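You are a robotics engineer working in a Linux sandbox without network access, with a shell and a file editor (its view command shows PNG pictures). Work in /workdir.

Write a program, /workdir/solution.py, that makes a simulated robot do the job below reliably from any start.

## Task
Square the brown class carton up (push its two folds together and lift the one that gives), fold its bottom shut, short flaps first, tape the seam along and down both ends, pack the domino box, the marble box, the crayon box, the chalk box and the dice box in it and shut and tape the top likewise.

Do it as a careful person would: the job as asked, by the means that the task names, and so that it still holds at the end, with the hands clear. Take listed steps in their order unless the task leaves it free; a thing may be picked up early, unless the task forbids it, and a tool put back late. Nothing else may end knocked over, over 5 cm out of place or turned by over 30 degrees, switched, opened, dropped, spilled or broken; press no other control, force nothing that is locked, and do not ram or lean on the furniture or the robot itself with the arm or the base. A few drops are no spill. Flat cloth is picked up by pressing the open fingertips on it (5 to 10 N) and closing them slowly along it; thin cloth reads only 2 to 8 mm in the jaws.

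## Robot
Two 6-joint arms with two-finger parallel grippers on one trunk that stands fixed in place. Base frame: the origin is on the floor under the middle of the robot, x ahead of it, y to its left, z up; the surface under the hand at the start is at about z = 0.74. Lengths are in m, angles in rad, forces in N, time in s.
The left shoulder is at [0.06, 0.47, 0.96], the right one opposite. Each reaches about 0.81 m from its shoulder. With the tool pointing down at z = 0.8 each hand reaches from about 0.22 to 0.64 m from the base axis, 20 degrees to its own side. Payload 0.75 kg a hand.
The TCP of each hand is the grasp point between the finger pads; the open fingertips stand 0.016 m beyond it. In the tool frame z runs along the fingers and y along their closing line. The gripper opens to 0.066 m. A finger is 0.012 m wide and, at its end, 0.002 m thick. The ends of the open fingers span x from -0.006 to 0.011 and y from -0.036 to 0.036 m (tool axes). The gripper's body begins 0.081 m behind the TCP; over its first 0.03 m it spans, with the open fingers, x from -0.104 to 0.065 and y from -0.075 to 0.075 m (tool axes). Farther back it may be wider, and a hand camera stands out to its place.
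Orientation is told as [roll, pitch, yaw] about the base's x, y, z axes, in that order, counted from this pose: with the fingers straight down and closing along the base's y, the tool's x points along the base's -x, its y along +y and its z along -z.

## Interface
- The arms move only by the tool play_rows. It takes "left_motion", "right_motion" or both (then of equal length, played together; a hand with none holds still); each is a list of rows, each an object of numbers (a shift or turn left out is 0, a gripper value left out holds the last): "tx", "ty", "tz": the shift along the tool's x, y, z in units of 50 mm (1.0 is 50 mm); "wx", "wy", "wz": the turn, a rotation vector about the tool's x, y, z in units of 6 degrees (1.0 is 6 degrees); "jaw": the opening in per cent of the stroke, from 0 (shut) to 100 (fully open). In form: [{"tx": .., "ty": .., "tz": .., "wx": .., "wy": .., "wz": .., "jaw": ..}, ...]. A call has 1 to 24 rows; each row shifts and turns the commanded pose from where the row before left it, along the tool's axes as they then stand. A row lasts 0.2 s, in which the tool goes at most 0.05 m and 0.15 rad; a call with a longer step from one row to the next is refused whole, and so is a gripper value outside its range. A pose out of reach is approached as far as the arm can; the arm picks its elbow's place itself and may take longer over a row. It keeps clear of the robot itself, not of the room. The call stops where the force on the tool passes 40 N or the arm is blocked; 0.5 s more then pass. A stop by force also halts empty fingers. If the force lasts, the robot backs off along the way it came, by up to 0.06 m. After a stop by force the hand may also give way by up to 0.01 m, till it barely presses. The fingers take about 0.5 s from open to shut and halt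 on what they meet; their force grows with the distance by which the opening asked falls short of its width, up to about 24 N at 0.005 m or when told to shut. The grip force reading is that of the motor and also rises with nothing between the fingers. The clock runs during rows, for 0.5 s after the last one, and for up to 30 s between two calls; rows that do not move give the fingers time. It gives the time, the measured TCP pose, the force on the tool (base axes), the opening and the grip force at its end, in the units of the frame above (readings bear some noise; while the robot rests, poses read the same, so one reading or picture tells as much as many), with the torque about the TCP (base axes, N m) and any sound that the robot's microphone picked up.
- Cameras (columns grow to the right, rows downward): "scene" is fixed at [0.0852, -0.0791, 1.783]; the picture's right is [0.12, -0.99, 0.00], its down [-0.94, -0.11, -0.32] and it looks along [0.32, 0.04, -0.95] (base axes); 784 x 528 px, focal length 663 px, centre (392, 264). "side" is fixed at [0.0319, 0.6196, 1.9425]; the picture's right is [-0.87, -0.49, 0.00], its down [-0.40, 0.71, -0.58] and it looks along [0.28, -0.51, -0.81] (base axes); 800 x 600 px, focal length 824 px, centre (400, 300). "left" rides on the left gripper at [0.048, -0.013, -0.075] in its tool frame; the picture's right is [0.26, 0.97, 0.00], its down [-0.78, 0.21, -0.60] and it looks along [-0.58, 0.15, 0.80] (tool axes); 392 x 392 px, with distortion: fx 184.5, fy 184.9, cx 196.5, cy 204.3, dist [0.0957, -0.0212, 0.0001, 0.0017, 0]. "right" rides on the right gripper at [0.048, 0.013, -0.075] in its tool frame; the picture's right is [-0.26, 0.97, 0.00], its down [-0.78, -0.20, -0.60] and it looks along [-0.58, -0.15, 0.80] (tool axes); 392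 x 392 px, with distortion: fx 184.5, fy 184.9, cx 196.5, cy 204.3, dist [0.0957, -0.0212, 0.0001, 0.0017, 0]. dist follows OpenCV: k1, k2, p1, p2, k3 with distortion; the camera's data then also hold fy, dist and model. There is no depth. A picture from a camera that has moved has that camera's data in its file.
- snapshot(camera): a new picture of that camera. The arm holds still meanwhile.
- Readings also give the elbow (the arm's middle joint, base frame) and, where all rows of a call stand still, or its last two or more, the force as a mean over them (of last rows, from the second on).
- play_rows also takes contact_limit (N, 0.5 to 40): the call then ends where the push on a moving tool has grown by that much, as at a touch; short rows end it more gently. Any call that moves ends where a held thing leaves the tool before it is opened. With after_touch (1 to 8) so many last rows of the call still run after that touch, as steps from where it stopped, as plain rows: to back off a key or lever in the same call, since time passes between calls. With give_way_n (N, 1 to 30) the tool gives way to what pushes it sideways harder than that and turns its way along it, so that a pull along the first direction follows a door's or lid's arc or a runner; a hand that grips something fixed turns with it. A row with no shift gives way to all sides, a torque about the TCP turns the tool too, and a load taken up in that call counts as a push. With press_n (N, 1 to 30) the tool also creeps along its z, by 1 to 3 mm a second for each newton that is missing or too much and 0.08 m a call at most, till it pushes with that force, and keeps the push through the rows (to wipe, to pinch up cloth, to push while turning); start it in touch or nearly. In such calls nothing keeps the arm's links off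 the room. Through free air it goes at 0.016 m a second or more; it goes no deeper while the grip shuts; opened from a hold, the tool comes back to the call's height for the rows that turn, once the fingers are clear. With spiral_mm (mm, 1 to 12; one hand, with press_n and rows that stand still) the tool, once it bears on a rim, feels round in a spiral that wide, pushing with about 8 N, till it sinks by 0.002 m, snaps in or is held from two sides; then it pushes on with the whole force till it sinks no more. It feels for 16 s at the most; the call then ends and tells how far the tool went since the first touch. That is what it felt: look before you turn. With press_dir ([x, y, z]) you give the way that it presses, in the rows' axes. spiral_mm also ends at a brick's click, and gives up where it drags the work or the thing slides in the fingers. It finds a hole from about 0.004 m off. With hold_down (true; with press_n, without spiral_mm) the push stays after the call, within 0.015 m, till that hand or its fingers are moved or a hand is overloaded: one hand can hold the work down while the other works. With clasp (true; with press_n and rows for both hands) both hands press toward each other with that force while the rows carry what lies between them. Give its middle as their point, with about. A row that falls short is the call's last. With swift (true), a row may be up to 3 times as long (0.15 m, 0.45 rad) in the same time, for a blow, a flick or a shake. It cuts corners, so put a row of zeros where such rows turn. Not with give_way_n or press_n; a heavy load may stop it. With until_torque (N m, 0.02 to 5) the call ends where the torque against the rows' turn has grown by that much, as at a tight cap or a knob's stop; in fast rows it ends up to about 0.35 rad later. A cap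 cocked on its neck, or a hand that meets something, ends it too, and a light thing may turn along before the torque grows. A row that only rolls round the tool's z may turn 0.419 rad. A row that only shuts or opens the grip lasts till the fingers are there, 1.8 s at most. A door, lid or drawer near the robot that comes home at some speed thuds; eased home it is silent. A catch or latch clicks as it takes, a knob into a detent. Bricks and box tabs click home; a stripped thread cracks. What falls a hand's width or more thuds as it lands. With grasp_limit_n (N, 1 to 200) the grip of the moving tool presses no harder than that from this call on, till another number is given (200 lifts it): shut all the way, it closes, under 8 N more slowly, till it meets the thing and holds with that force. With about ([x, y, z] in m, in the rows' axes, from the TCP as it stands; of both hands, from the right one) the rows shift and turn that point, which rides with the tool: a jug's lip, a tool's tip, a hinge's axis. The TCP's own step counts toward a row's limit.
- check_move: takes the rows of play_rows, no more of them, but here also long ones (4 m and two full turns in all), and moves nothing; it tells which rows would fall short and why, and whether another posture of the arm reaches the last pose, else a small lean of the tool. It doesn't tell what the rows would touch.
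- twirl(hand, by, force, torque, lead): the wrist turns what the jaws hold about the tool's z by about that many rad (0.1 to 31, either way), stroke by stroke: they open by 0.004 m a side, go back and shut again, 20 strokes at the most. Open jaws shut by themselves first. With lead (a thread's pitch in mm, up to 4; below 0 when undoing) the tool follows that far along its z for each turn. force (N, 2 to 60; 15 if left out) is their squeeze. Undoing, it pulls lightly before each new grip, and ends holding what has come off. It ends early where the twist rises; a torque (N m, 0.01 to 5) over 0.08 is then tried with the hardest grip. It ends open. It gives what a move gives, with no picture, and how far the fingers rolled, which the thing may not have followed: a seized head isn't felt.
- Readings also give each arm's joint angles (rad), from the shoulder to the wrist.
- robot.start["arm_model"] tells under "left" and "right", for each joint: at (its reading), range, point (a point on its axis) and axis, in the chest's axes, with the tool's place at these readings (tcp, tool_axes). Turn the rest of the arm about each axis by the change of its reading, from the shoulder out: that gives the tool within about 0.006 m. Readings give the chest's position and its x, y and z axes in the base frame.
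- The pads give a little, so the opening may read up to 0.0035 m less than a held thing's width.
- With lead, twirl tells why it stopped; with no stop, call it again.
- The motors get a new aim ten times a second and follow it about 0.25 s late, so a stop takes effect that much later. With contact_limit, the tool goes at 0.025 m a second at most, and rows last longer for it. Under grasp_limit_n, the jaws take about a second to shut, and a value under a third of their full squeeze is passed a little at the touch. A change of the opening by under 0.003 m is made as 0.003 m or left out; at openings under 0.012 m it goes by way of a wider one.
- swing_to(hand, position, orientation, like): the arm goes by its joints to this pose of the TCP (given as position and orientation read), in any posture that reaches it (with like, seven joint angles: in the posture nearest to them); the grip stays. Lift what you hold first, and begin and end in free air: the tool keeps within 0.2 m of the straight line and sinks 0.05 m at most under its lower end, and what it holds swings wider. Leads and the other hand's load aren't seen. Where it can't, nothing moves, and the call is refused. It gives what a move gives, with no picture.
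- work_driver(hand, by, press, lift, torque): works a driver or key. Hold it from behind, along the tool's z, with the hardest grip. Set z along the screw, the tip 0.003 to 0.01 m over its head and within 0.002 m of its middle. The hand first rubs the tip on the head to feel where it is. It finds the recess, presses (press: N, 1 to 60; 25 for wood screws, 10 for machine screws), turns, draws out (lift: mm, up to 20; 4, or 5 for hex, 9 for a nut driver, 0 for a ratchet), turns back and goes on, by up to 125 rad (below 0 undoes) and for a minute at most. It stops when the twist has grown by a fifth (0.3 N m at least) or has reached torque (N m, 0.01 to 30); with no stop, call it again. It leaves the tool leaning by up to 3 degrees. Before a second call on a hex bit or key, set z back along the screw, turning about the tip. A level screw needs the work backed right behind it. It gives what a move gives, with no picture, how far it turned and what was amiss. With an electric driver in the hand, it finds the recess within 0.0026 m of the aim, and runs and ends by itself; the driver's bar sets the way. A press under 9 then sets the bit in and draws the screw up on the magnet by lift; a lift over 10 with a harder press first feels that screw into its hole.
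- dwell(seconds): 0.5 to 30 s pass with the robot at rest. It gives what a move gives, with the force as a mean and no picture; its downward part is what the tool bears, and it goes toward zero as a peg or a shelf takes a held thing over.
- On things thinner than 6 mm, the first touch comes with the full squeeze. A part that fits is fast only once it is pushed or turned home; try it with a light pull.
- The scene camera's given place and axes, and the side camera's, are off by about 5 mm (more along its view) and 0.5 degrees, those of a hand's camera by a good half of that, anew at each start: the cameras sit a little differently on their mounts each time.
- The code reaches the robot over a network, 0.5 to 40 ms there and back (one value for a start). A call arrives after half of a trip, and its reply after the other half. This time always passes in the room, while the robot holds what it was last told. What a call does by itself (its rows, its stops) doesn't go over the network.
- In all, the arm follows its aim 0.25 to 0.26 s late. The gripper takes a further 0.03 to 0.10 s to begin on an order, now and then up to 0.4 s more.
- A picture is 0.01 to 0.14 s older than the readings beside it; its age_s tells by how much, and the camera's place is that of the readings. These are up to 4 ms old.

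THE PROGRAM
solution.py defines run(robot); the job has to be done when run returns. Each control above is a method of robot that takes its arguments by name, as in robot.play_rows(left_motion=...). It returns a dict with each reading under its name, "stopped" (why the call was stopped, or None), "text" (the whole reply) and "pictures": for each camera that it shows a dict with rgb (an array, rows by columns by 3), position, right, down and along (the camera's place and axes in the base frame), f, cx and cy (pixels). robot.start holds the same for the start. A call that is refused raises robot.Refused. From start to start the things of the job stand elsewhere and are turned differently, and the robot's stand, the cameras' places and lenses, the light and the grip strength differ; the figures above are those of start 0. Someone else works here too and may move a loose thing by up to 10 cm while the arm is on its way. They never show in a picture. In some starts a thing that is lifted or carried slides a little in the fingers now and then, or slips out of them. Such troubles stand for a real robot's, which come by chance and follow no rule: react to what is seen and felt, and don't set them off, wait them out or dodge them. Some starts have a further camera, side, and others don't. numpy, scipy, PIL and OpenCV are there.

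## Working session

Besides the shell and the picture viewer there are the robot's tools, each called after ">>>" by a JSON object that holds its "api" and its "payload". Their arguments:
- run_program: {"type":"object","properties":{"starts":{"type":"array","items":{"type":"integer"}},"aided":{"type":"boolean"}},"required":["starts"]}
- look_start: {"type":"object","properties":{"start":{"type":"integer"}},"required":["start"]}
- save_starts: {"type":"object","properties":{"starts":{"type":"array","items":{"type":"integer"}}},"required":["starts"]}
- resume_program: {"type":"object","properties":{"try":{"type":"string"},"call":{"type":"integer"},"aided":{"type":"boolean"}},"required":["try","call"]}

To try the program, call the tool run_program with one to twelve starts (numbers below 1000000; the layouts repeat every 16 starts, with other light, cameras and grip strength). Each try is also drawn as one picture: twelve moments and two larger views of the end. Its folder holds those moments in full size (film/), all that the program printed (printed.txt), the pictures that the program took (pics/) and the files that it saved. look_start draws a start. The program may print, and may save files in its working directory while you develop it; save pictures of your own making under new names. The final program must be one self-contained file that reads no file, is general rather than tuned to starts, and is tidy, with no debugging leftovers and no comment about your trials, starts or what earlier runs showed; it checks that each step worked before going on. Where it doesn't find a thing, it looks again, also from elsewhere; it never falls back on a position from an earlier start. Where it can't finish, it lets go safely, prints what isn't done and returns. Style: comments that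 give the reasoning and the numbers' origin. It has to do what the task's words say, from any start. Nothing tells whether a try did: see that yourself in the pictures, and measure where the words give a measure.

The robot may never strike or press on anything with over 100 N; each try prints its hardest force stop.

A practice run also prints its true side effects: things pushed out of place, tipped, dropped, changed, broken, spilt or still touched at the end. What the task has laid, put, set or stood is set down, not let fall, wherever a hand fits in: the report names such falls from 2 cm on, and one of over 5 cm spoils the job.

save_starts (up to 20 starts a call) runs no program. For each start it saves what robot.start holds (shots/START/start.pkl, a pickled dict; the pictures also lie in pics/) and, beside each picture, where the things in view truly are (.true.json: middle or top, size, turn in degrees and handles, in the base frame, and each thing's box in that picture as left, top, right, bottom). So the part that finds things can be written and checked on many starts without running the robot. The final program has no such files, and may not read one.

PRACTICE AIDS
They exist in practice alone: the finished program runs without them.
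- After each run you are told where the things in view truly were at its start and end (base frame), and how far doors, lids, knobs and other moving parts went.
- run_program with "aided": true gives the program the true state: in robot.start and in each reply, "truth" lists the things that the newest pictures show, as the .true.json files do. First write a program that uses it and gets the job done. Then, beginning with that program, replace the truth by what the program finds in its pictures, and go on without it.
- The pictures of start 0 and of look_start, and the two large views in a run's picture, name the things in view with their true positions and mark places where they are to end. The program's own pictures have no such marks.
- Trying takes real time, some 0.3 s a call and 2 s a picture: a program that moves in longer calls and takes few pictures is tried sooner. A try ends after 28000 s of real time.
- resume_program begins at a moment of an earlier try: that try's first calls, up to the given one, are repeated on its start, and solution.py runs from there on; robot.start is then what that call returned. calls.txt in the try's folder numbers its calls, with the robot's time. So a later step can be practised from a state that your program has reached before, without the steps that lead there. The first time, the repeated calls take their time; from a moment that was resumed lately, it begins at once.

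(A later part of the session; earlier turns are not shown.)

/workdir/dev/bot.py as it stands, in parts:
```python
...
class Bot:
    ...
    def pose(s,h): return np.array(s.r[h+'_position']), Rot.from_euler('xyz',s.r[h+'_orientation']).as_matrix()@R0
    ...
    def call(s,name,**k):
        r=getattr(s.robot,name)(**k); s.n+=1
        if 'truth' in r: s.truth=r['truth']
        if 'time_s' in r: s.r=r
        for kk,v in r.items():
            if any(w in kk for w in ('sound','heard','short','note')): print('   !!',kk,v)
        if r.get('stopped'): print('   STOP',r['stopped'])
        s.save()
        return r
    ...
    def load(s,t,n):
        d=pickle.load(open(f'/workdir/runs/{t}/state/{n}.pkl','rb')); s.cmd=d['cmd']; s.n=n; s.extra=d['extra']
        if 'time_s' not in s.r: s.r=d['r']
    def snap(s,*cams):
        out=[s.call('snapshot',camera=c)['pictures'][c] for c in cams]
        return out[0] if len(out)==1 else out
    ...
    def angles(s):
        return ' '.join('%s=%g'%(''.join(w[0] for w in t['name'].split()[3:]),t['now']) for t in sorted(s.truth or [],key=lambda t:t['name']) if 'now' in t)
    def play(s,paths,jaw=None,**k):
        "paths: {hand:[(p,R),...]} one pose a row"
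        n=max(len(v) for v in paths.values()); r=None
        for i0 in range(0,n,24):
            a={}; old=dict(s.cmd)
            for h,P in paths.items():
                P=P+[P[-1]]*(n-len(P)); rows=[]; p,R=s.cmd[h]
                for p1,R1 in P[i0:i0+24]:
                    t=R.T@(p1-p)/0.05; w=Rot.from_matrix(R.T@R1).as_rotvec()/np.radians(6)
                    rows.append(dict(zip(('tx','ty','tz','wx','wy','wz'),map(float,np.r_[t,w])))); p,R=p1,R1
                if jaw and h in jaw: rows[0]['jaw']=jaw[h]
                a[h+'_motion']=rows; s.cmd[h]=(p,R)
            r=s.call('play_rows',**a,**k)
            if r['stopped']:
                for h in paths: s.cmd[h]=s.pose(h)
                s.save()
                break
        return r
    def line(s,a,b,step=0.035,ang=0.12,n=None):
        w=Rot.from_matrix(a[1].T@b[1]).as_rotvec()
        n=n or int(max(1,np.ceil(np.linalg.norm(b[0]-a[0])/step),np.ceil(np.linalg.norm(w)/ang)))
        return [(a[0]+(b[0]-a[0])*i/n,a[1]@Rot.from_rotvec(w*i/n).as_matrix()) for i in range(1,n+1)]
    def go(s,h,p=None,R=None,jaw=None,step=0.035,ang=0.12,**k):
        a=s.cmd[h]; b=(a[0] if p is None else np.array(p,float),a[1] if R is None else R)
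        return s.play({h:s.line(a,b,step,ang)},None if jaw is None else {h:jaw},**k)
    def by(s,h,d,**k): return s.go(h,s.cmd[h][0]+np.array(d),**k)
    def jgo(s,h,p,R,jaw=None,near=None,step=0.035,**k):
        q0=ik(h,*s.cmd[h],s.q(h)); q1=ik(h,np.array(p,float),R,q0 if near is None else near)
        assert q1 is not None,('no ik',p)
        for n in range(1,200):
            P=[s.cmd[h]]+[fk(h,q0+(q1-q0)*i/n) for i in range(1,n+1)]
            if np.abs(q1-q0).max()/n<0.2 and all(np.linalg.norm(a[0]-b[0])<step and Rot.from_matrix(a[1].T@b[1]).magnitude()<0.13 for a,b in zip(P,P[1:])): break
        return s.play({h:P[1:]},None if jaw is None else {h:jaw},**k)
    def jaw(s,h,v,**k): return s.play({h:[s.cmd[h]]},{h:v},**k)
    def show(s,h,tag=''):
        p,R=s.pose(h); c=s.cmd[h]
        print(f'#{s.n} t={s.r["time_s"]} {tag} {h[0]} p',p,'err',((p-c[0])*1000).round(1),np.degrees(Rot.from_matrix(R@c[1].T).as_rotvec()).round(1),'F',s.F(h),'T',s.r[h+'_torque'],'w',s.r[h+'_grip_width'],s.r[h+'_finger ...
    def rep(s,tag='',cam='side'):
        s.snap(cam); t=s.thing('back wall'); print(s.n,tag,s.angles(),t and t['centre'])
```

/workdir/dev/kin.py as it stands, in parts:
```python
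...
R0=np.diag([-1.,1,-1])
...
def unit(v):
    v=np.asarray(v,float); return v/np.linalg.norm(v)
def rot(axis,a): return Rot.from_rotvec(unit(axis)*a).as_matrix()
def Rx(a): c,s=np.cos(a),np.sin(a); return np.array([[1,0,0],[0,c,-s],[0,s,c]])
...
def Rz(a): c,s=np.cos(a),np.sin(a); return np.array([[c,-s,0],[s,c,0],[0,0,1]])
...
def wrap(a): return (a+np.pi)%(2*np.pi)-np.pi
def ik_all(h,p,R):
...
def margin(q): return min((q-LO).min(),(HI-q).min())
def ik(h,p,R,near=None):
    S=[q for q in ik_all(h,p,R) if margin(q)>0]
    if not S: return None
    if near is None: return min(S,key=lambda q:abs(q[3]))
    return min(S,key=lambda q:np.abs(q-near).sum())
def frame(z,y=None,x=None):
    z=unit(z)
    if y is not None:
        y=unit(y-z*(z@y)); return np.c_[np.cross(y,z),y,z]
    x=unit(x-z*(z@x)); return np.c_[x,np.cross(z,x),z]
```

```bash
cd /workdir; python3 - <<'EOF'
s=open('dev/bot.py').read()
s=s.replace("""                for h in paths: s.cmd[h]=s.pose(h)""","""                for h in (H if 'force on the tool' in r['stopped'] else paths): s.cmd[h]=s.pose(h)""")
s=s.replace("""    def jaw(s""","""    def settle(s,h,p,R,n=2,tol=0.003):
        for i in range(n):
            pm,Rm=s.pose(h); e=np.array(p)-pm; dR=R@Rm.T
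            if np.linalg.norm(e)<tol and Rot.from_matrix(dR).magnitude()<0.02: break
            s.go(h,s.cmd[h][0]+e,dR@s.cmd[h][1])
    def sync(s,h): s.cmd[h]=s.pose(h)
    def jaw(s""")
open('dev/bot.py','w').write(s)
EOF
cat > solution.py <<'EOF'
import sys; sys.path.insert(0,'/workdir/dev')
from bot import *
def run(robot):
    b=Bot(robot); b.load('009_start0',70); b.sync('left')
    b.by('left',Y*0.25+Z*0.03)
    f=np.array([0.329,-0.148,0.943]); u=unit([0.208,-0.978,0]); a=np.cross(Z,u); h='right'
    R=frame(a,y=Z)
    b.go(h,[0.35,-0.35,1.1])
    print(ik_all(h,f-0.08*a,R))
    b.jgo(h,f-0.085*a+Z*0.13,R); b.go(h,f-0.085*a); b.show(h); b.snap('right'); 
    b.go(h,f+0.02*a,step=0.02); b.snap('right'); b.rep()
    b.jaw(h,0); b.show(h); b.rep()
    b.by(h,Z*0.03,step=0.01); b.rep()
    p0=b.cmd[h][0]; p1=np.array([0.47,-0.17,0.99])
    for k in (1,2,3,4):
        t=k/4; Rk=rot(u,-t*np.pi/2)@R
        b.go(h,p0+(p1-p0)*t+Z*0.07*np.sin(t*np.pi),Rk,step=0.02,ang=0.08); b.rep(); b.show(h)
    b.by(h,-Z*0.046,step=0.008); b.show(h); b.rep()
    b.jaw(h,100); b.rep()
    b.by(h,Z*0.12); b.rep('', 'scene')
EOF
```

```text
(no output)
```

>>> {"api": "resume_program", "payload": {"try": "009_start0", "call": 70, "aided": true}}

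```text
start 0: the program ran to its end; ended at 87 s after 27 calls; force stops 1, the hardest at 40 N; side effects: class carton left bottom is still touched; picture: runs/010_start0/film.png
truly, at the start (base frame, m): brown class carton middle [0.387, -0.092, 0.742], turned -76.0 degrees; domino box middle [0.543, 0.148, 0.767], turned 0.0 degrees; brown class carton inside top [0.344, -0.103, 0.828], turned -76.0 degrees; marble box middle [0.41, 0.13, 0.768], turned -7.0 degrees; crayon box middle [0.422, 0.299, 0.763], turned -5.0 degrees; chalk box middle [0.549, 0.248, 0.762], turned 2.0 degrees; dice box middle [0.419, 0.213, 0.765], turned -1.0 degrees; brown class carton left bottom flap middle [0.292, -0.079, 0.749], turned to 0.0 degrees (shut 90.0, open 0.0); brown class carton front bottom flap middle [0.296, -0.114, 0.742], turned to 0.0 degrees (shut 90.0, open 0.0); brown class carton left wall middle [0.379, -0.058, 0.749], turned to 2.0 degrees (shut 90.0, open 0.0); goods board middle [0.485, 0.211, 0.744], turned -93.0 degrees; brown class carton back bottom flap middle [0.337, -0.279, 0.752], turned to 0.0 degrees (shut 90.0, open 0.0); brown class carton back wall middle [0.428, -0.257, 0.752], turned to 178.0 degrees (shut 90.0, open 0.0); brown class carton left top flap middle [0.466, -0.036, 0.749], turned to 0.0 degrees (shut 90.0, open 0.0); brown class carton front top flap middle [0.479, -0.07, 0.742], turned to 0.0 degrees (shut 90.0, open 0.0); brown class carton back top flap middle [0.519, -0.234, 0.752], turned to 0.0 degrees (shut 90.0, open 0.0)
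truly, at the end (base frame, m): brown class carton middle [0.431, -0.098, 0.877], turned -122.0 degrees; domino box middle [0.543, 0.148, 0.767], turned 0.0 degrees; marble box middle [0.4, 0.163, 0.768], turned -19.0 degrees; crayon box middle [0.422, 0.299, 0.763], turned -5.0 degrees; chalk box middle [0.549, 0.248, 0.762], turned 2.0 degrees; dice box middle [0.42, 0.216, 0.765], turned -5.0 degrees; brown class carton left bottom flap middle [0.364, -0.144, 1.01], turned to -3.2 degrees (shut 90.0, open 0.0); brown class carton left wall middle [0.451, -0.148, 0.991], turned to 71.5 degrees (shut 90.0, open 0.0); brown class carton front bottom flap middle [0.339, -0.094, 0.894], turned to 0.0 degrees (shut 90.0, open 0.0); brown class carton back bottom flap middle [0.332, -0.268, 0.896], turned to 0.0 degrees (shut 90.0, open 0.0); brown class carton left top flap middle [0.54, -0.152, 0.974], turned to 0.0 degrees (shut 90.0, open 0.0); brown class carton back wall middle [0.425, -0.272, 0.878], turned to 108.5 degrees (shut 90.0, open 0.0); brown class carton front top flap middle [0.524, -0.103, 0.859], turned to 1.0 degrees (shut 90.0, open 0.0); brown class carton back top flap middle [0.517, -0.275, 0.86], turned to 0.0 degrees (shut 90.0, open 0.0); brown class carton right bottom flap middle [0.316, -0.218, 0.781], turned to 0.1 degrees (shut 90.0, open 0.0); brown class carton right wall middle [0.405, -0.222, 0.764], turned to 71.5 degrees (shut 90.0, open 0.0)
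truly, parts that move: brown class carton left bottom flap turns from 90 (shut) to 0 (open) degrees: 0 at the start, -9.7 to 2.1 on the way, -3.2 at the end; brown class carton front bottom flap turns from 90 (shut) to 0 (open) degrees: 0 at the start, 0 to 0.1 on the way, 0 at the end; brown class carton left wall turns from 90 (shut) to 0 (open) degrees: 2 at the start, 2 to 135 on the way, 71.5 at the end; brown class carton back bottom flap turns from 90 (shut) to 0 (open) degrees: 0 at the start, 0 to 0 on the way, 0 at the end; brown class carton back wall turns from 90 (shut) to 0 (open) degrees: 178 at the start, 45 to 178 on the way, 108.5 at the end; brown class carton left top flap turns from 90 (shut) to 0 (open) degrees: 0 at the start, 0 to 0 on the way, 0 at the end; brown class carton front top flap turns from 90 (shut) to 0 (open) degrees: 0 at the start, 0 to 1 on the way, 1 at the end; brown class carton back top flap turns from 90 (shut) to 0 (open) degrees: 0 at the start, 0 to 0 on the way, 0 at the end
[array([ 1.589,  0.339,  2.436, -1.749,  1.503, -1.931]), array([ 1.589,  0.339,  2.436,  1.392, -1.503,  1.21 ])]
#75 t=74.5  r p [ 0.247 -0.163  0.945] err [0.8 2.5 1.6] [ 0.5  0.3 -0.5] F [-0.2 -0.1  0.3] T [-0.01, 0.01, 0.0] w 0.0659 0.0
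79  bbf=0 btf=0 bw=124 fbf=0 ftf=0.8 lbf=1.4 ltf=0 lw=56 rbf=-0 [0.449, -0.279, 0.844]
#80 t=77.5  r p [ 0.347 -0.143  0.942] err [-1.5  0.5 -0.8] [-0.   0.2 -0.5] F [-0.99 -1.51  1.47] T [0.01, -0.07, 0.02] w 0.0025 23.8
81  bbf=0 btf=0 bw=127.3 fbf=0 ftf=0.8 lbf=-0.4 ltf=0 lw=52.7 rbf=0.1 [0.452, -0.282, 0.84]
83  bbf=0 btf=0 bw=118.6 fbf=0 ftf=0.8 lbf=-1 ltf=0 lw=61.4 rbf=0.1 [0.448, -0.267, 0.852]
85  bbf=0 btf=0 bw=116.8 fbf=0 ftf=0.8 lbf=-6.2 ltf=0 lw=63.2 rbf=0.1 [0.443, -0.275, 0.882]
#85 t=80.4  r p [ 0.378 -0.152  1.014] err [ -1.1  -2.1 -12.6] [-2.1  0.3 -0.1] F [-0.3  0.8 -1.5] T [-0.08, -0.19, 0.03] w 0.0025 23.7
87  bbf=0 btf=0 bw=117.4 fbf=0 ftf=0.8 lbf=-9.5 ltf=0 lw=62.6 rbf=0.1 [0.446, -0.277, 0.887]
#87 t=81.6  r p [ 0.389 -0.155  1.022] err [-20.1   2.3 -29.3] [  1.2 -13.5  -0. ] F [ 0.1  0.1 -1.1] T [-0.12, -0.31, 0.02] w 0.0027 23.6
89  bbf=0 btf=-0 bw=117.6 fbf=0 ftf=0.8 lbf=-9.7 ltf=0 lw=62.4 rbf=0.1 [0.446, -0.277, 0.887]
#89 t=82.3  r p [ 0.389 -0.154  1.022] err [-50.9   9.4 -13.5] [  5.9 -35.    0.4] F [ 0.2  0.5 -1.4] T [-0.2, -0.31, 0.04] w 0.0027 24.0
91  bbf=0 btf=-0 bw=117.7 fbf=0 ftf=0.8 lbf=-9.6 ltf=0 lw=62.3 rbf=0.1 [0.446, -0.277, 0.887]
#91 t=83.1  r p [ 0.389 -0.154  1.022] err [-80.8  15.8  32. ] [ 10.8 -57.1   0.5] F [-1.1  0.2 -0.3] T [-0.15, -0.23, -0.05] w 0.0027 23.9
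#92 t=84.8  r p [ 0.413 -0.125  1.02 ] err [-56.6  44.6  75.8] [ 14.3 -58.5   2.7] F [-6.   3.5 12.3] T [-0.15, -0.23, -0.12] w 0.0027 24.4
93  bbf=0 btf=-0 bw=123.9 fbf=0 ftf=0.8 lbf=-0.2 ltf=0 lw=56.1 rbf=0.1 [0.462, -0.262, 0.893]
95  bbf=0 btf=0 bw=115.1 fbf=0 ftf=1 lbf=-2.5 ltf=0 lw=64.9 rbf=0.1 [0.465, -0.268, 0.872]
97  bbf=0 btf=0 bw=108.5 fbf=0 ftf=1 lbf=-3.2 ltf=0 lw=71.5 rbf=0.1 rw=71.5 [0.425, -0.272, 0.878]
```

```bash
cd /workdir; python3 - <<'EOF'
import pickle
for n in (84,86,88):
    d=pickle.load(open(f'runs/010_start0/state/{n}.pkl','rb'))['r']; print(d['right_joint angles'],[l for l in d['text'].split('\n') if not l.startswith(('left_','right_','chest','time_s'))])
s=open('dev/bot.py').read()
s=s.replace("""        for kk,v in r.items():
            if any(w in kk for w in ('sound','heard','short','note')): print('   !!',kk,v)
        if r.get('stopped'): print('   STOP',r['stopped'])
""","""        for l in r['text'].split('\\n'):
            if not l.startswith(('left_','right_','chest','time_s','taken','left joints allow','right joints allow')): print('   !!',s.n,l[:260])
""")
open('dev/bot.py','w').write(s)
EOF
```

```text
[1.117, 0.016, 0.0, 2.142, -1.543, 0.824, -2.742] ["right joints allow a turn about the tool's z of: [5.76, -0.175]", 'stops so far: 1, the hardest at 40 N']
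[1.052, -0.005, 0.0, 2.039, -1.244, 0.754, -3.063] ['right hand out of reach, approached as far as the arm can: row 3 (row 3: joint 6 at its end (1 is at the shoulder); short by 0.008 m and 0.07 rad)', "right joints allow a turn about the tool's z of: [6.109, 0.0]", 'stops so far: 1, the hardest at 40 N']
[1.051, -0.005, 0.0, 2.035, -1.229, 0.75, -3.077] ['right hand out of reach, approached as far as the arm can: row 1 (row 1: joint 6 at its end (1 is at the shoulder); short by 0.007 m and 0.07 rad)', "right joints allow a turn about the tool's z of: [6.109, 0.0]", 'stops so far: 1, the hardest at 40 N']
```

```bash
cd /workdir; python3 - <<'EOF'
s=open('dev/bot.py').read()
s=s.replace("""        n=max(len(v) for v in paths.values()); r=None
""","""        n=max(len(v) for v in paths.values()); r=None
        for h,P in paths.items():
            q=s.q(h)
            for i,(p,R) in enumerate(P):
                S=ik_all(h,p,R)
                if not S: print('   ?? out of reach',h,i,p); break
                q1=min(S,key=lambda x:np.abs(wrap(x-q)).sum()); q1=q+wrap(q1-q)
                if margin(q1)<0: print('   ?? limit',h,i,q1); break
                q=q1
""")
s=s.replace("'right joints allow')","'right joints allow','stops so far')")
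open('dev/bot.py','w').write(s)
s=open('solution.py').read()
s=s.replace("R=frame(a,y=Z)","R=frame(a,y=-Z)").replace("print(ik_all(h,f-0.08*a,R))","")
open('solution.py','w').write(s)
EOF
```

```text
(no output)
```

>>> {"api": "resume_program", "payload": {"try": "009_start0", "call": 70, "aided": true}}

```text
start 0: the program ran to its end; ended at 90 s after 27 calls; force stops 0; side effects: none; picture: runs/011_start0/film.png
truly, at the start (base frame, m): brown class carton middle [0.387, -0.092, 0.742], turned -76.0 degrees; domino box middle [0.543, 0.148, 0.767], turned 0.0 degrees; brown class carton inside top [0.344, -0.103, 0.828], turned -76.0 degrees; marble box middle [0.41, 0.13, 0.768], turned -7.0 degrees; crayon box middle [0.422, 0.299, 0.763], turned -5.0 degrees; chalk box middle [0.549, 0.248, 0.762], turned 2.0 degrees; dice box middle [0.419, 0.213, 0.765], turned -1.0 degrees; brown class carton left bottom flap middle [0.292, -0.079, 0.749], turned to 0.0 degrees (shut 90.0, open 0.0); brown class carton front bottom flap middle [0.296, -0.114, 0.742], turned to 0.0 degrees (shut 90.0, open 0.0); brown class carton left wall middle [0.379, -0.058, 0.749], turned to 2.0 degrees (shut 90.0, open 0.0); goods board middle [0.485, 0.211, 0.744], turned -93.0 degrees; brown class carton back bottom flap middle [0.337, -0.279, 0.752], turned to 0.0 degrees (shut 90.0, open 0.0); brown class carton back wall middle [0.428, -0.257, 0.752], turned to 178.0 degrees (shut 90.0, open 0.0); brown class carton left top flap middle [0.466, -0.036, 0.749], turned to 0.0 degrees (shut 90.0, open 0.0); brown class carton front top flap middle [0.479, -0.07, 0.742], turned to 0.0 degrees (shut 90.0, open 0.0); brown class carton back top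 flap middle [0.519, -0.234, 0.752], turned to 0.0 degrees (shut 90.0, open 0.0)
truly, at the end (base frame, m): brown class carton middle [0.345, -0.133, 0.876], turned -148.0 degrees; domino box middle [0.543, 0.148, 0.767], turned 0.0 degrees; brown class carton inside top [0.391, -0.207, 0.921], turned -148.0 degrees; marble box middle [0.4, 0.163, 0.768], turned -19.0 degrees; crayon box middle [0.422, 0.299, 0.763], turned -5.0 degrees; chalk box middle [0.549, 0.248, 0.762], turned 2.0 degrees; dice box middle [0.42, 0.216, 0.765], turned -5.0 degrees; brown class carton left bottom flap middle [0.466, -0.155, 0.966], turned to 0.7 degrees (shut 90.0, open 0.0); brown class carton front bottom flap middle [0.345, -0.134, 0.97], turned to 0.0 degrees (shut 90.0, open 0.0); brown class carton left wall middle [0.467, -0.155, 0.876], turned to 69.6 degrees (shut 90.0, open 0.0); brown class carton back bottom flap middle [0.381, -0.303, 0.97], turned to 0.0 degrees (shut 90.0, open 0.0); brown class carton back wall middle [0.381, -0.303, 0.876], turned to 110.4 degrees (shut 90.0, open 0.0); brown class carton right bottom flap middle [0.259, -0.282, 0.966], turned to 0.1 degrees (shut 90.0, open 0.0); brown class carton left top flap middle [0.467, -0.155, 0.787], turned to 0.0 degrees (shut 90.0, open 0.0); brown class carton right wall middle [0.259, -0.282, 0.876], turned to 69.6 degrees (shut 90.0, open 0.0); brown class carton front top flap middle [0.345, -0.134, 0.783], turned to 0.9 degrees (shut 90.0, open 0.0)
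truly, parts that move: brown class carton left bottom flap turns from 90 (shut) to 0 (open) degrees: 0 at the start, -6.4 to 1.4 on the way, 0.7 at the end; brown class carton front bottom flap turns from 90 (shut) to 0 (open) degrees: 0 at the start, 0 to 0 on the way, 0 at the end; brown class carton left wall turns from 90 (shut) to 0 (open) degrees: 2 at the start, 2 to 69.7 on the way, 69.6 at the end; brown class carton back bottom flap turns from 90 (shut) to 0 (open) degrees: 0 at the start, 0 to 0 on the way, 0 at the end; brown class carton back wall turns from 90 (shut) to 0 (open) degrees: 178 at the start, 110.3 to 178 on the way, 110.4 at the end; brown class carton left top flap turns from 90 (shut) to 0 (open) degrees: 0 at the start, 0 to 0 on the way, 0 at the end; brown class carton front top flap turns from 90 (shut) to 0 (open) degrees: 0 at the start, 0 to 0.9 on the way, 0.9 at the end; brown class carton back top flap turns from 90 (shut) to 0 (open) degrees: 0 at the start, -0.6 to 3.9 on the way, 1.8 at the end
#75 t=74.1  r p [ 0.246 -0.163  0.945] err [0.6 2.8 1.5] [ 0.1  0.1 -0.3] F [-0.2  0.3  0.3] T [-0.01, 0.0, 0.0] w 0.0659 0.0
79  bbf=0 btf=0 bw=124 fbf=0 ftf=0.8 lbf=1.4 ltf=0 lw=56 rbf=-0 [0.449, -0.279, 0.844]
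#80 t=77.1  r p [ 0.347 -0.144  0.942] err [-1.6  0.2 -0.9] [-0.3  0.  -0.5] F [-0.87 -1.49  1.24] T [0.0, -0.06, 0.01] w 0.0025 24.3
81  bbf=0 btf=0 bw=127.3 fbf=0 ftf=0.8 lbf=-0.4 ltf=0 lw=52.7 rbf=0.1 [0.452, -0.282, 0.84]
83  bbf=0 btf=0 bw=118.4 fbf=0 ftf=0.8 lbf=-0.9 ltf=0 lw=61.6 rbf=0.1 [0.448, -0.268, 0.852]
85  bbf=0 btf=0 bw=116.8 fbf=0 ftf=0.8 lbf=-6.4 ltf=0 lw=63.2 rbf=0.1 [0.442, -0.275, 0.882]
#85 t=80.0  r p [ 0.378 -0.153  1.014] err [ -1.4  -2.4 -12.5] [-2.2  0.4 -0.1] F [ 0.3  0.3 -1.6] T [-0.05, -0.17, 0.0] w 0.0025 23.7
87  bbf=0 btf=-0 bw=117.9 fbf=0 ftf=0.8 lbf=-4.9 ltf=0 lw=62.1 rbf=0.1 [0.426, -0.287, 0.909]
#87 t=81.6  r p [ 0.409 -0.159  1.045] err [-0.4 -2.2 -6.1] [-1.2 -0.3  0.3] F [-1.2 -1.4 -0.7] T [-0.09, -0.18, 0.1] w 0.0027 24.1
89  bbf=0 btf=-0.6 bw=110.3 fbf=0 ftf=0.8 lbf=-1.1 ltf=0 lw=69.7 rbf=0.1 [0.387, -0.292, 0.911]
#89 t=83.1  r p [ 0.438 -0.165  1.028] err [-1.5 -1.9 -6.7] [-0.5  0.2  0. ] F [-1.7 -2.5 -2.6] T [-0.02, -0.1, 0.06] w 0.0025 24.0
91  bbf=0 btf=-0.6 bw=110.5 fbf=0 ftf=0.8 lbf=-5.6 ltf=0 lw=69.5 rbf=0.1 [0.386, -0.305, 0.892]
#91 t=84.7  r p [ 0.47  -0.172  0.984] err [-0.3 -2.1 -6.5] [-0.5  0.3 -0.3] F [-3.  -3.1 -2.6] T [0.05, -0.19, -0.01] w 0.0025 23.7
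#92 t=86.4  r p [ 0.471 -0.166  0.949] err [0.8 3.7 5. ] [ 0.2 -0.5 -0.1] F [1.7 0.6 9.1] T [-0.23, 0.07, -0.02] w 0.0025 23.9
93  bbf=0 btf=3.9 bw=110.5 fbf=0 ftf=0.9 lbf=1 ltf=0 lw=69.5 rbf=0.1 [0.381, -0.303, 0.877]
95  bbf=0 btf=1.8 bw=110.4 fbf=0 ftf=0.9 lbf=0.7 ltf=0 lw=69.6 rbf=0.1 [0.381, -0.303, 0.876]
97  bbf=0 bw=110.4 fbf=0 ftf=0.9 lbf=0.7 ltf=0 lw=69.6 rbf=0.1 rw=69.6 [0.381, -0.303, 0.876]
```

```bash
cd /workdir; SL=2: CROP=200,50,650,450 python3 dev/mont.py 011 4 0.8 side scene| tail -1
```

```text
/workdir/runs/011_start0 9 (960, 1440, 3)
```

View /workdir/v/m.png

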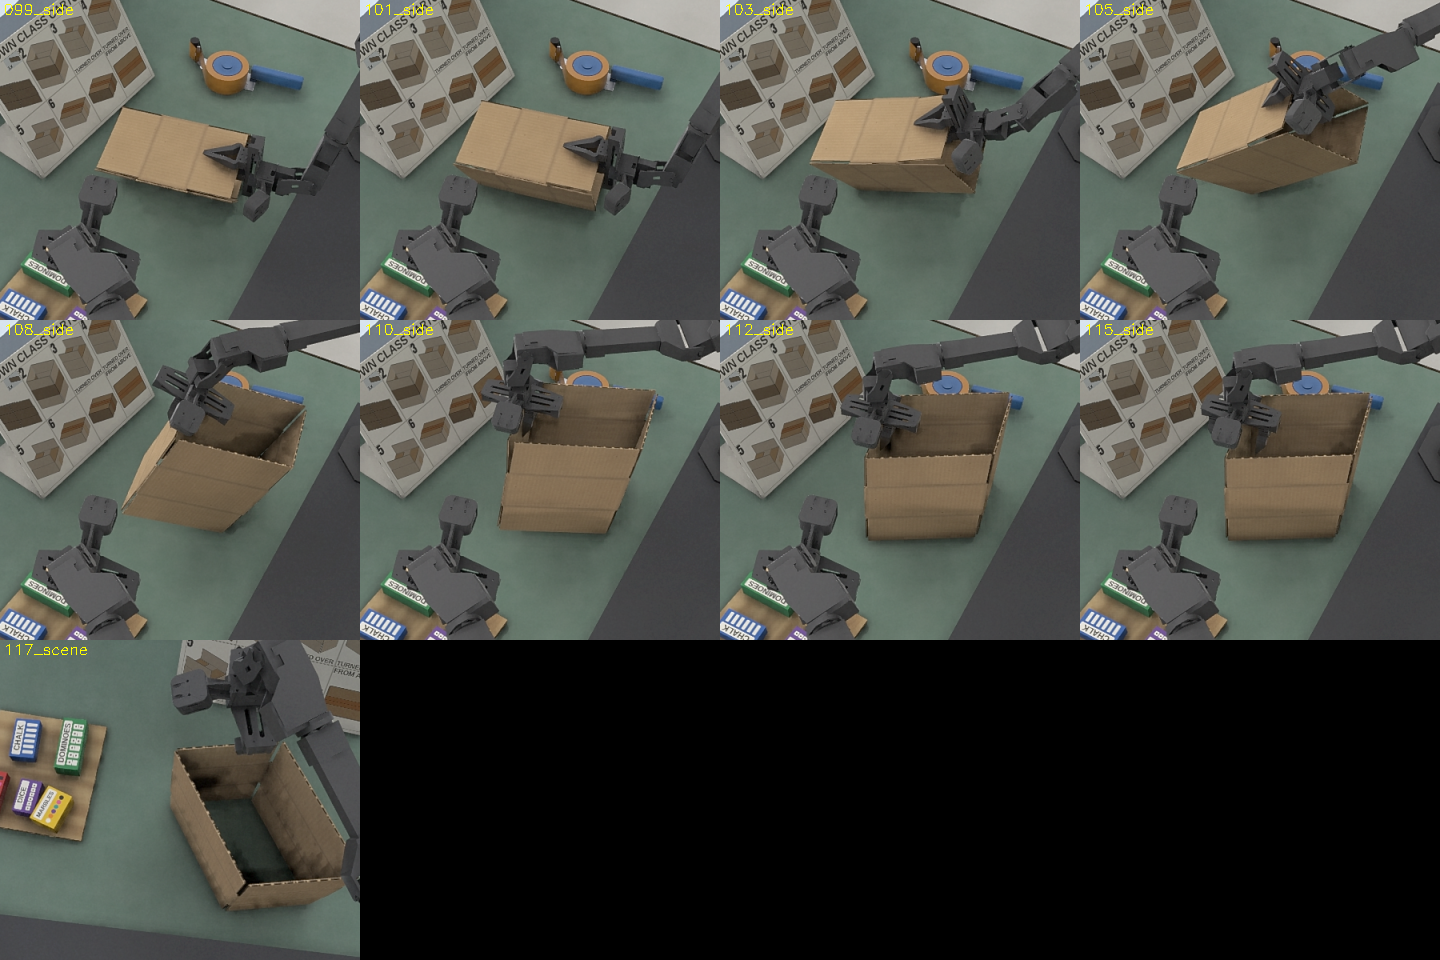

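```bash
cd /workdir; cat >> dev/bot.py <<'EOF'
    def stand(s,cams=('scene','side')):
        "standing carton from truth: middle, u (left->right wall), d (front->back), theta"
        T={}
        for c in cams:
            s.snap(c); T.update({t['name'].replace('brown class carton ',''):t for t in s.truth})
        W={}
        for w in ('front','back','left','right'):
            for e in ('bottom','top'):
                t=T.get(f'{w} {e} flap')
                if t: W[w]=np.array(t['pivot'])*[1,1,0]
        if 'left' in W and 'right' in W: m=(W['left']+W['right'])/2
        else: m=(W['front']+W['back'])/2
        u=W['right']-m if 'right' in W else m-W['left']; d=W['back']-m if 'back' in W else m-W['front']
        s.truth=list(T.values())
        print(s.n,'m',m[:2],'L,W',round(2*np.linalg.norm(u),4),round(2*np.linalg.norm(d),4),'yaw',np.degrees(np.arctan2(u[1],u[0])).round(1),s.angles())
        return m,unit(u),unit(d),np.arccos(unit(u)@unit(d))
    def both(s,l,r,step=0.02,ang=0.1,**k):
        n=max(len(s.line(s.cmd['left'],l,step,ang)),len(s.line(s.cmd['right'],r,step,ang)))
        return s.play({'left':s.line(s.cmd['left'],l,n=n),'right':s.line(s.cmd['right'],r,n=n)},**k)
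EOF
cat > solution.py <<'EOF'
import sys; sys.path.insert(0,'/workdir/dev')
from bot import *
def run(robot):
    b=Bot(robot); b.load('011_start0',97); h='right'
    b.by(h,-Z*0.115); b.jaw(h,0); b.by(h,Z*0.025)
    R=Rz(np.radians(65))@b.cmd[h][1]
    b.go(h,[0.39,-0.02,b.cmd[h][0][2]],R,step=0.02); b.by(h,-Z*0.027,step=0.01); b.jaw(h,100); b.by(h,Z*0.12)
    b.go(h,[0.35,-0.4,1.1],R0)
    m,u,d,th=b.stand(); n=np.cross(Z,u)
    def poses(th):
        d=u*np.cos(th)+n*np.sin(th)
        return m-0.087*d-0.085*u+Z*0.985, m+0.087*d+0.08*u+Z*0.985
    # the front wall is the one near the robot
    RL=frame(-Z*0.87+u*0.5,x=-u); RR=frame(-Z*0.97-u*0.25,x=u)
    pl,pr=poses(th)
    b.jgo('left',pl+Z*0.08,RL); b.jgo('right',pr+Z*0.08,RR)
    b.both((pl,RL),(pr,RR)); b.rep(); b.play({k:[b.cmd[k]] for k in H},{'left':0,'right':0}); b.show('left'); b.show('right')
    b.extra=dict(m=m,u=u,n=n,RL=RL,RR=RR)
    for t in (90,110,130,145,155,140,120,100,90):
        pl,pr=poses(np.radians(t)); b.both((pl,RL),(pr,RR),step=0.01); b.rep(t)
        if t in (90,155): b.show('left'); b.show('right')
    b.play({k:[b.cmd[k]] for k in H},{'left':100,'right':100})
    b.both((pl+Z*0.1,RL),(pr+Z*0.1,RR)); b.stand()
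EOF
```

```text
(no output)
```

>>> {"api": "resume_program", "payload": {"try": "011_start0", "call": 97, "aided": true}}

```text
start 0: the program crashed; ended at 106 s after 11 calls; force stops 0; side effects: class carton right is still touched; class carton left bottom is still touched; class carton right top is still touched; picture: runs/012_start0/film.png
truly, at the start (base frame, m): brown class carton middle [0.387, -0.092, 0.742], turned -76.0 degrees; domino box middle [0.543, 0.148, 0.767], turned 0.0 degrees; brown class carton inside top [0.344, -0.103, 0.828], turned -76.0 degrees; marble box middle [0.41, 0.13, 0.768], turned -7.0 degrees; crayon box middle [0.422, 0.299, 0.763], turned -5.0 degrees; chalk box middle [0.549, 0.248, 0.762], turned 2.0 degrees; dice box middle [0.419, 0.213, 0.765], turned -1.0 degrees; brown class carton left bottom flap middle [0.292, -0.079, 0.749], turned to 0.0 degrees (shut 90.0, open 0.0); brown class carton front bottom flap middle [0.296, -0.114, 0.742], turned to 0.0 degrees (shut 90.0, open 0.0); brown class carton left wall middle [0.379, -0.058, 0.749], turned to 2.0 degrees (shut 90.0, open 0.0); goods board middle [0.485, 0.211, 0.744], turned -93.0 degrees; brown class carton back bottom flap middle [0.337, -0.279, 0.752], turned to 0.0 degrees (shut 90.0, open 0.0); brown class carton back wall middle [0.428, -0.257, 0.752], turned to 178.0 degrees (shut 90.0, open 0.0); brown class carton left top flap middle [0.466, -0.036, 0.749], turned to 0.0 degrees (shut 90.0, open 0.0); brown class carton front top flap middle [0.479, -0.07, 0.742], turned to 0.0 degrees (shut 90.0, open 0.0); brown class carton back top flap middle [0.519, -0.234, 0.752], turned to 0.0 degrees (shut 90.0, open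 0.0)
truly, at the end (base frame, m): brown class carton middle [0.306, -0.364, 0.902], turned -152.0 degrees; domino box middle [0.543, 0.148, 0.767], turned 0.0 degrees; brown class carton inside top [0.337, -0.442, 0.951], turned -152.0 degrees; marble box middle [0.4, 0.163, 0.768], turned -19.0 degrees; crayon box middle [0.422, 0.299, 0.763], turned -5.0 degrees; chalk box middle [0.549, 0.248, 0.762], turned 2.0 degrees; dice box middle [0.42, 0.216, 0.765], turned -5.0 degrees; brown class carton left bottom flap middle [0.367, -0.393, 1.001], turned to 19.3 degrees (shut 90.0, open 0.0); brown class carton front bottom flap middle [0.286, -0.358, 0.993], turned to -11.2 degrees (shut 90.0, open 0.0); brown class carton left wall middle [0.396, -0.395, 0.917], turned to 50.7 degrees (shut 90.0, open 0.0); brown class carton back bottom flap middle [0.257, -0.535, 0.986], turned to 0.0 degrees (shut 90.0, open 0.0); brown class carton left top flap middle [0.412, -0.393, 0.829], turned to 0.0 degrees (shut 90.0, open 0.0); brown class carton back wall middle [0.273, -0.534, 0.893], turned to 129.3 degrees (shut 90.0, open 0.0); brown class carton front top flap middle [0.322, -0.363, 0.809], turned to 0.0 degrees (shut 90.0, open 0.0); brown class carton right bottom flap middle [0.167, -0.505, 0.966], turned to 0.1 degrees (shut 90.0, open 0.0); brown class carton right wall middle [0.183, -0.504, 0.878], turned to 50.7 degrees (shut 90.0, open 0.0)
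truly, parts that move: brown class carton left bottom flap turns from 90 (shut) to 0 (open) degrees: 0 at the start, -6.4 to 19.3 on the way, 19.3 at the end; brown class carton front bottom flap turns from 90 (shut) to 0 (open) degrees: 0 at the start, -11.2 to 0 on the way, -11.2 at the end; brown class carton left wall turns from 90 (shut) to 0 (open) degrees: 2 at the start, 2 to 75.8 on the way, 50.7 at the end; brown class carton back bottom flap turns from 90 (shut) to 0 (open) degrees: 0 at the start, 0 to 0 on the way, 0 at the end; brown class carton back wall turns from 90 (shut) to 0 (open) degrees: 178 at the start, 104.2 to 178 on the way, 129.3 at the end; brown class carton left top flap turns from 90 (shut) to 0 (open) degrees: 0 at the start, 0 to 0 on the way, 0 at the end; brown class carton front top flap turns from 90 (shut) to 0 (open) degrees: 0 at the start, 0 to 0.9 on the way, 0 at the end; brown class carton back top flap turns from 90 (shut) to 0 (open) degrees: 0 at the start, -0.6 to 3.9 on the way, 1.5 at the end
   ?? out of reach right 1 [ 0.39  -0.02   1.007]
   !! 104 right hand out of reach, approached as far as the arm can: row 2 (row 2: the arm is stretched; short by 0.011 m and 0.0 rad)
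   ?? out of reach right 0 [ 0.388 -0.035  1.068]
108 m [ 0.289 -0.449] L,W 0.254 0.1794 yaw -154.3 bbf=0 bw=129.3 fbf=-11.2 ftf=0 lbf=19.3 ltf=0 lw=50.7 rbf=0.1 rw=50.7
Traceback (most recent call last):
  File "solution.py", line 16, in run
    b.jgo('left',pl+Z*0.08,RL); b.jgo('right',pr+Z*0.08,RR)
    ~~~~~^^^^^^^^^^^^^^^^^^^^^
  File "/workdir/dev/bot.py", line 71, in jgo
    assert q1 is not None,('no ik',p)
           ^^^^^^^^^^^^^^
AssertionError: ('no ik', array([ 0.391, -0.329,  1.065]))
```

```bash
cd /workdir; python3 - <<'EOF'
s=open('dev/bot.py').read()
s=s.replace("if not S: print('   ?? out of reach',h,i,p); break","assert S,('out of reach',h,i,p)")
s=s.replace("if margin(q1)<0: print('   ?? limit',h,i,q1); break","assert margin(q1)>0,('limit',h,i,q1)")
open('dev/bot.py','w').write(s)
s=open('solution.py').read()
s=s.replace("[0.39,-0.02,b.cmd[h][0][2]],R,step=0.02); b.by(h,-Z*0.027,step=0.01); b.jaw(h,100); b.by(h,Z*0.12)","[0.39,-0.02,b.cmd[h][0][2]],R,step=0.02); b.by(h,-Z*0.027,step=0.01); b.jaw(h,100); b.by(h,Z*0.03); b.go(h,b.cmd[h][0]+Z*0.07-Y*0.01,Rx(0.45)@R)")
open('solution.py','w').write(s)
EOF
cd dev; python3 -c "
from kin import *
a=unit([.978,.208,0]); R=Rz(np.radians(65))@frame(-Z,y=-a)
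print(ik('right',np.array([.39,-.02,.98]),R),ik('right',np.array([.39,-.03,1.05]),Rx(.45)@R),R)"
```

```text
[ 0.93804749  0.85715845  0.48161961  0.          1.80281459 -1.97676944] [ 0.81907015  0.4493408   1.03490873  0.31086486  1.32974434 -2.12026001] [[ 0.9743964  -0.22483697  0.        ]
 [-0.22483697 -0.9743964   0.        ]
 [ 0.          0.         -1.        ]]
```

>>> {"api": "resume_program", "payload": {"try": "011_start0", "call": 97, "aided": true}}

```text
start 0: the program crashed; ended at 120 s after 25 calls; force stops 0; side effects: class carton back bottom is still touched; class carton front bottom is still touched; picture: runs/013_start0/film.png
truly, at the start (base frame, m): brown class carton middle [0.387, -0.092, 0.742], turned -76.0 degrees; domino box middle [0.543, 0.148, 0.767], turned 0.0 degrees; brown class carton inside top [0.344, -0.103, 0.828], turned -76.0 degrees; marble box middle [0.41, 0.13, 0.768], turned -7.0 degrees; crayon box middle [0.422, 0.299, 0.763], turned -5.0 degrees; chalk box middle [0.549, 0.248, 0.762], turned 2.0 degrees; dice box middle [0.419, 0.213, 0.765], turned -1.0 degrees; brown class carton left bottom flap middle [0.292, -0.079, 0.749], turned to 0.0 degrees (shut 90.0, open 0.0); brown class carton front bottom flap middle [0.296, -0.114, 0.742], turned to 0.0 degrees (shut 90.0, open 0.0); brown class carton left wall middle [0.379, -0.058, 0.749], turned to 2.0 degrees (shut 90.0, open 0.0); goods board middle [0.485, 0.211, 0.744], turned -93.0 degrees; brown class carton back bottom flap middle [0.337, -0.279, 0.752], turned to 0.0 degrees (shut 90.0, open 0.0); brown class carton back wall middle [0.428, -0.257, 0.752], turned to 178.0 degrees (shut 90.0, open 0.0); brown class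 carton left top flap middle [0.466, -0.036, 0.749], turned to 0.0 degrees (shut 90.0, open 0.0); brown class carton front top flap middle [0.479, -0.07, 0.742], turned to 0.0 degrees (shut 90.0, open 0.0); brown class carton back top flap middle [0.519, -0.234, 0.752], turned to 0.0 degrees (shut 90.0, open 0.0)
truly, at the end (base frame, m): brown class carton middle [0.323, -0.207, 0.877], turned -86.0 degrees; domino box middle [0.543, 0.148, 0.767], turned 0.0 degrees; brown class carton inside top [0.41, -0.201, 0.921], turned -86.0 degrees; marble box middle [0.4, 0.163, 0.768], turned -19.0 degrees; crayon box middle [0.422, 0.299, 0.763], turned -5.0 degrees; chalk box middle [0.549, 0.248, 0.762], turned 2.0 degrees; dice box middle [0.42, 0.216, 0.765], turned -5.0 degrees; brown class carton back bottom flap middle [0.437, -0.078, 0.97], turned to 1.5 degrees (shut 90.0, open 0.0); brown class carton front bottom flap middle [0.324, -0.207, 0.97], turned to 0.8 degrees (shut 90.0, open 0.0); brown class carton right bottom flap middle [0.391, -0.263, 0.966], turned to 0.1 degrees (shut 90.0, open 0.0); brown class carton left bottom flap middle [0.371, -0.022, 0.966], turned to 0.5 degrees (shut 90.0, open 0.0); brown class carton back wall middle [0.438, -0.078, 0.876], turned to 45.0 degrees (shut 90.0, open 0.0); brown class carton right wall middle [0.391, -0.263, 0.876], turned to 135.0 degrees (shut 90.0, open 0.0); brown class carton left wall middle [0.371, -0.022, 0.877], turned to 135.0 degrees (shut 90.0, open 0.0); brown class carton back top flap middle [0.437, -0.078, 0.783], turned to 0.7 degrees (shut 90.0, open 0.0); brown class carton front top flap middle [0.323, -0.207, 0.783], turned to -0.7 degrees (shut 90.0, open 0.0)
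truly, parts that move: brown class carton left bottom flap turns from 90 (shut) to 0 (open) degrees: 0 at the start, -5 to 1.1 on the way, 0.5 at the end; brown class carton front bottom flap turns from 90 (shut) to 0 (open) degrees: 0 at the start, -1.2 to 0.8 on the way, 0.8 at the end; brown class carton left wall turns from 90 (shut) to 0 (open) degrees: 2 at the start, 2 to 135 on the way, 135 at the end; brown class carton back bottom flap turns from 90 (shut) to 0 (open) degrees: 0 at the start, -0.4 to 1.5 on the way, 1.5 at the end; brown class carton back wall turns from 90 (shut) to 0 (open) degrees: 178 at the start, 45 to 178 on the way, 45 at the end; brown class carton left top flap turns from 90 (shut) to 0 (open) degrees: 0 at the start, 0 to 0 on the way, 0 at the end; brown class carton front top flap turns from 90 (shut) to 0 (open) degrees: 0 at the start, -0.7 to 0.9 on the way, -0.7 at the end; brown class carton back top flap turns from 90 (shut) to 0 (open) degrees: 0 at the start, -0.3 to 1.8 on the way, 0.7 at the end
109 m [ 0.378 -0.136] L,W 0.243 0.1739 yaw -89.3 bbf=0 bw=104.6 fbf=0 lbf=1.1 lw=75.4 rbf=0.1 rtf=0.8 rw=75.4
113  bbf=0 btf=1.5 bw=104.6 fbf=0 lbf=1.1 lw=75.4 rbf=0.1 rtf=0.8 rw=75.4 [0.462, -0.156, 0.876]
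#114 t=115.2  l p [ 0.29  -0.029  0.995] err [-1.4  1.3  9.5] [-0.8 -0.9  0.1] F [0.35 0.13 1.96] T [0.35, 0.08, -0.01] w 0.0025 23.6
#114 t=115.2  r p [ 0.464 -0.234  0.984] err [ 0.6  1.9 -1.1] [ 0.  -0.2  0.5] F [ 0.26 -0.09  1.23] T [-0.09, 0.07, 0.18] w 0.0027 24.3
116 90 bbf=0 btf=1.6 bw=93.2 fbf=-1.2 lbf=1.1 lw=86.8 rbf=0.1 rtf=0.8 rw=86.8 [0.464, -0.14, 0.876]
#116 t=116.4  l p [ 0.291 -0.047  0.994] err [1.4 4.3 9.2] [-1.  -0.9  0.2] F [-1.4  3.7  1.2] T [0.08, 0.02, -0.06] w 0.0025 23.9
#116 t=116.4  r p [ 0.467 -0.219  0.983] err [ 1.8 -5.  -2.1] [ 0.  -0.2  0.4] F [-3.1 -3.6  3.9] T [0.0, -0.01, 0.15] w 0.0027 23.8
118 110 bbf=0 btf=0.6 bw=72.4 fbf=-1.2 lbf=1.1 lw=107.6 rbf=0.1 rtf=0.8 rw=107.6 [0.46, -0.109, 0.876]
120 130 bbf=0.1 btf=-0.3 bw=52.1 fbf=-1.1 lbf=1.1 lw=127.9 rbf=0.1 rtf=0.8 rw=127.9 [0.444, -0.085, 0.876]
122 145 bbf=1.5 btf=0.7 bw=45 fbf=0.8 ftf=-0.7 lbf=0.5 lw=135 rbf=0.1 rw=135 [0.438, -0.078, 0.876]
Traceback (most recent call last):
  File "solution.py", line 20, in run
    pl,pr=poses(np.radians(t)); b.both((pl,RL),(pr,RR),step=0.01); b.rep(t)
                                ~~~~~~^^^^^^^^^^^^^^^^^^^^^^^^^^^
  File "/workdir/dev/bot.py", line 106, in both
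    return s.play({'left':s.line(s.cmd['left'],l,n=n),'right':s.line(s.cmd['right'],r,n=n)},**k)
           ~~~~~~^^^^^^^^^^^^^^^^^^^^^^^^^^^^^^^^^^^^^^^^^^^^^^^^^^^^^^^^^^^^^^^^^^^^^^^^^^^^^^^
  File "/workdir/dev/bot.py", line 42, in play
    assert S,('out of reach',h,i,p)
           ^
AssertionError: ('out of reach', 'left', 1, array([ 0.341, -0.13 ,  0.985]))
```

```bash
cd /workdir; cat > solution.py <<'EOF'
import sys; sys.path.insert(0,'/workdir/dev')
from bot import *
def run(robot):
    b=Bot(robot); b.load('013_start0',122); m,u,n,RL,RR=[b.extra[k] for k in ('m','u','n','RL','RR')]
    def poses(th):
        d=u*np.cos(th)+n*np.sin(th)
        return m-0.087*d-0.085*u+Z*0.985, m+0.087*d+0.08*u+Z*0.985
    b.call('dwell',seconds=30)
    for t in (120,100):
        pl,pr=poses(np.radians(t)); b.both((pl,RL),(pr,RR),step=0.01)
    b.jaw('right',100); b.rep()
    b.by('right',Z*0.08); b.by('left',Z*0.02); b.rep(); b.call('dwell',seconds=10); b.rep()
    b.by('left',-Z*0.02)
    m,u,d,th=b.stand(); n=np.cross(Z,u)
    b.extra=dict(m=m,u=u,d=d)
    # right short flap folded outward by a pinch
    hg=m+0.1215*u+Z*0.926; out=unit(np.cross(d,Z)); 
    def fp(a):
        e=Z*np.cos(a)-out*np.sin(a); return hg+e*0.06,frame(-e,x=-d)
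    p,R=fp(0); b.jgo('right',p+Z*0.08,R); b.go('right',p); b.jaw('right',0)
    for a in (-20,-40):
        b.go('right',*fp(np.radians(a)),step=0.01); b.rep(a); b.show('right')
    b.jaw('right',100); b.rep(); b.by('right',-b.cmd['right'][1][:,2]*0.06); b.rep()
EOF
```

```text
(no output)
```

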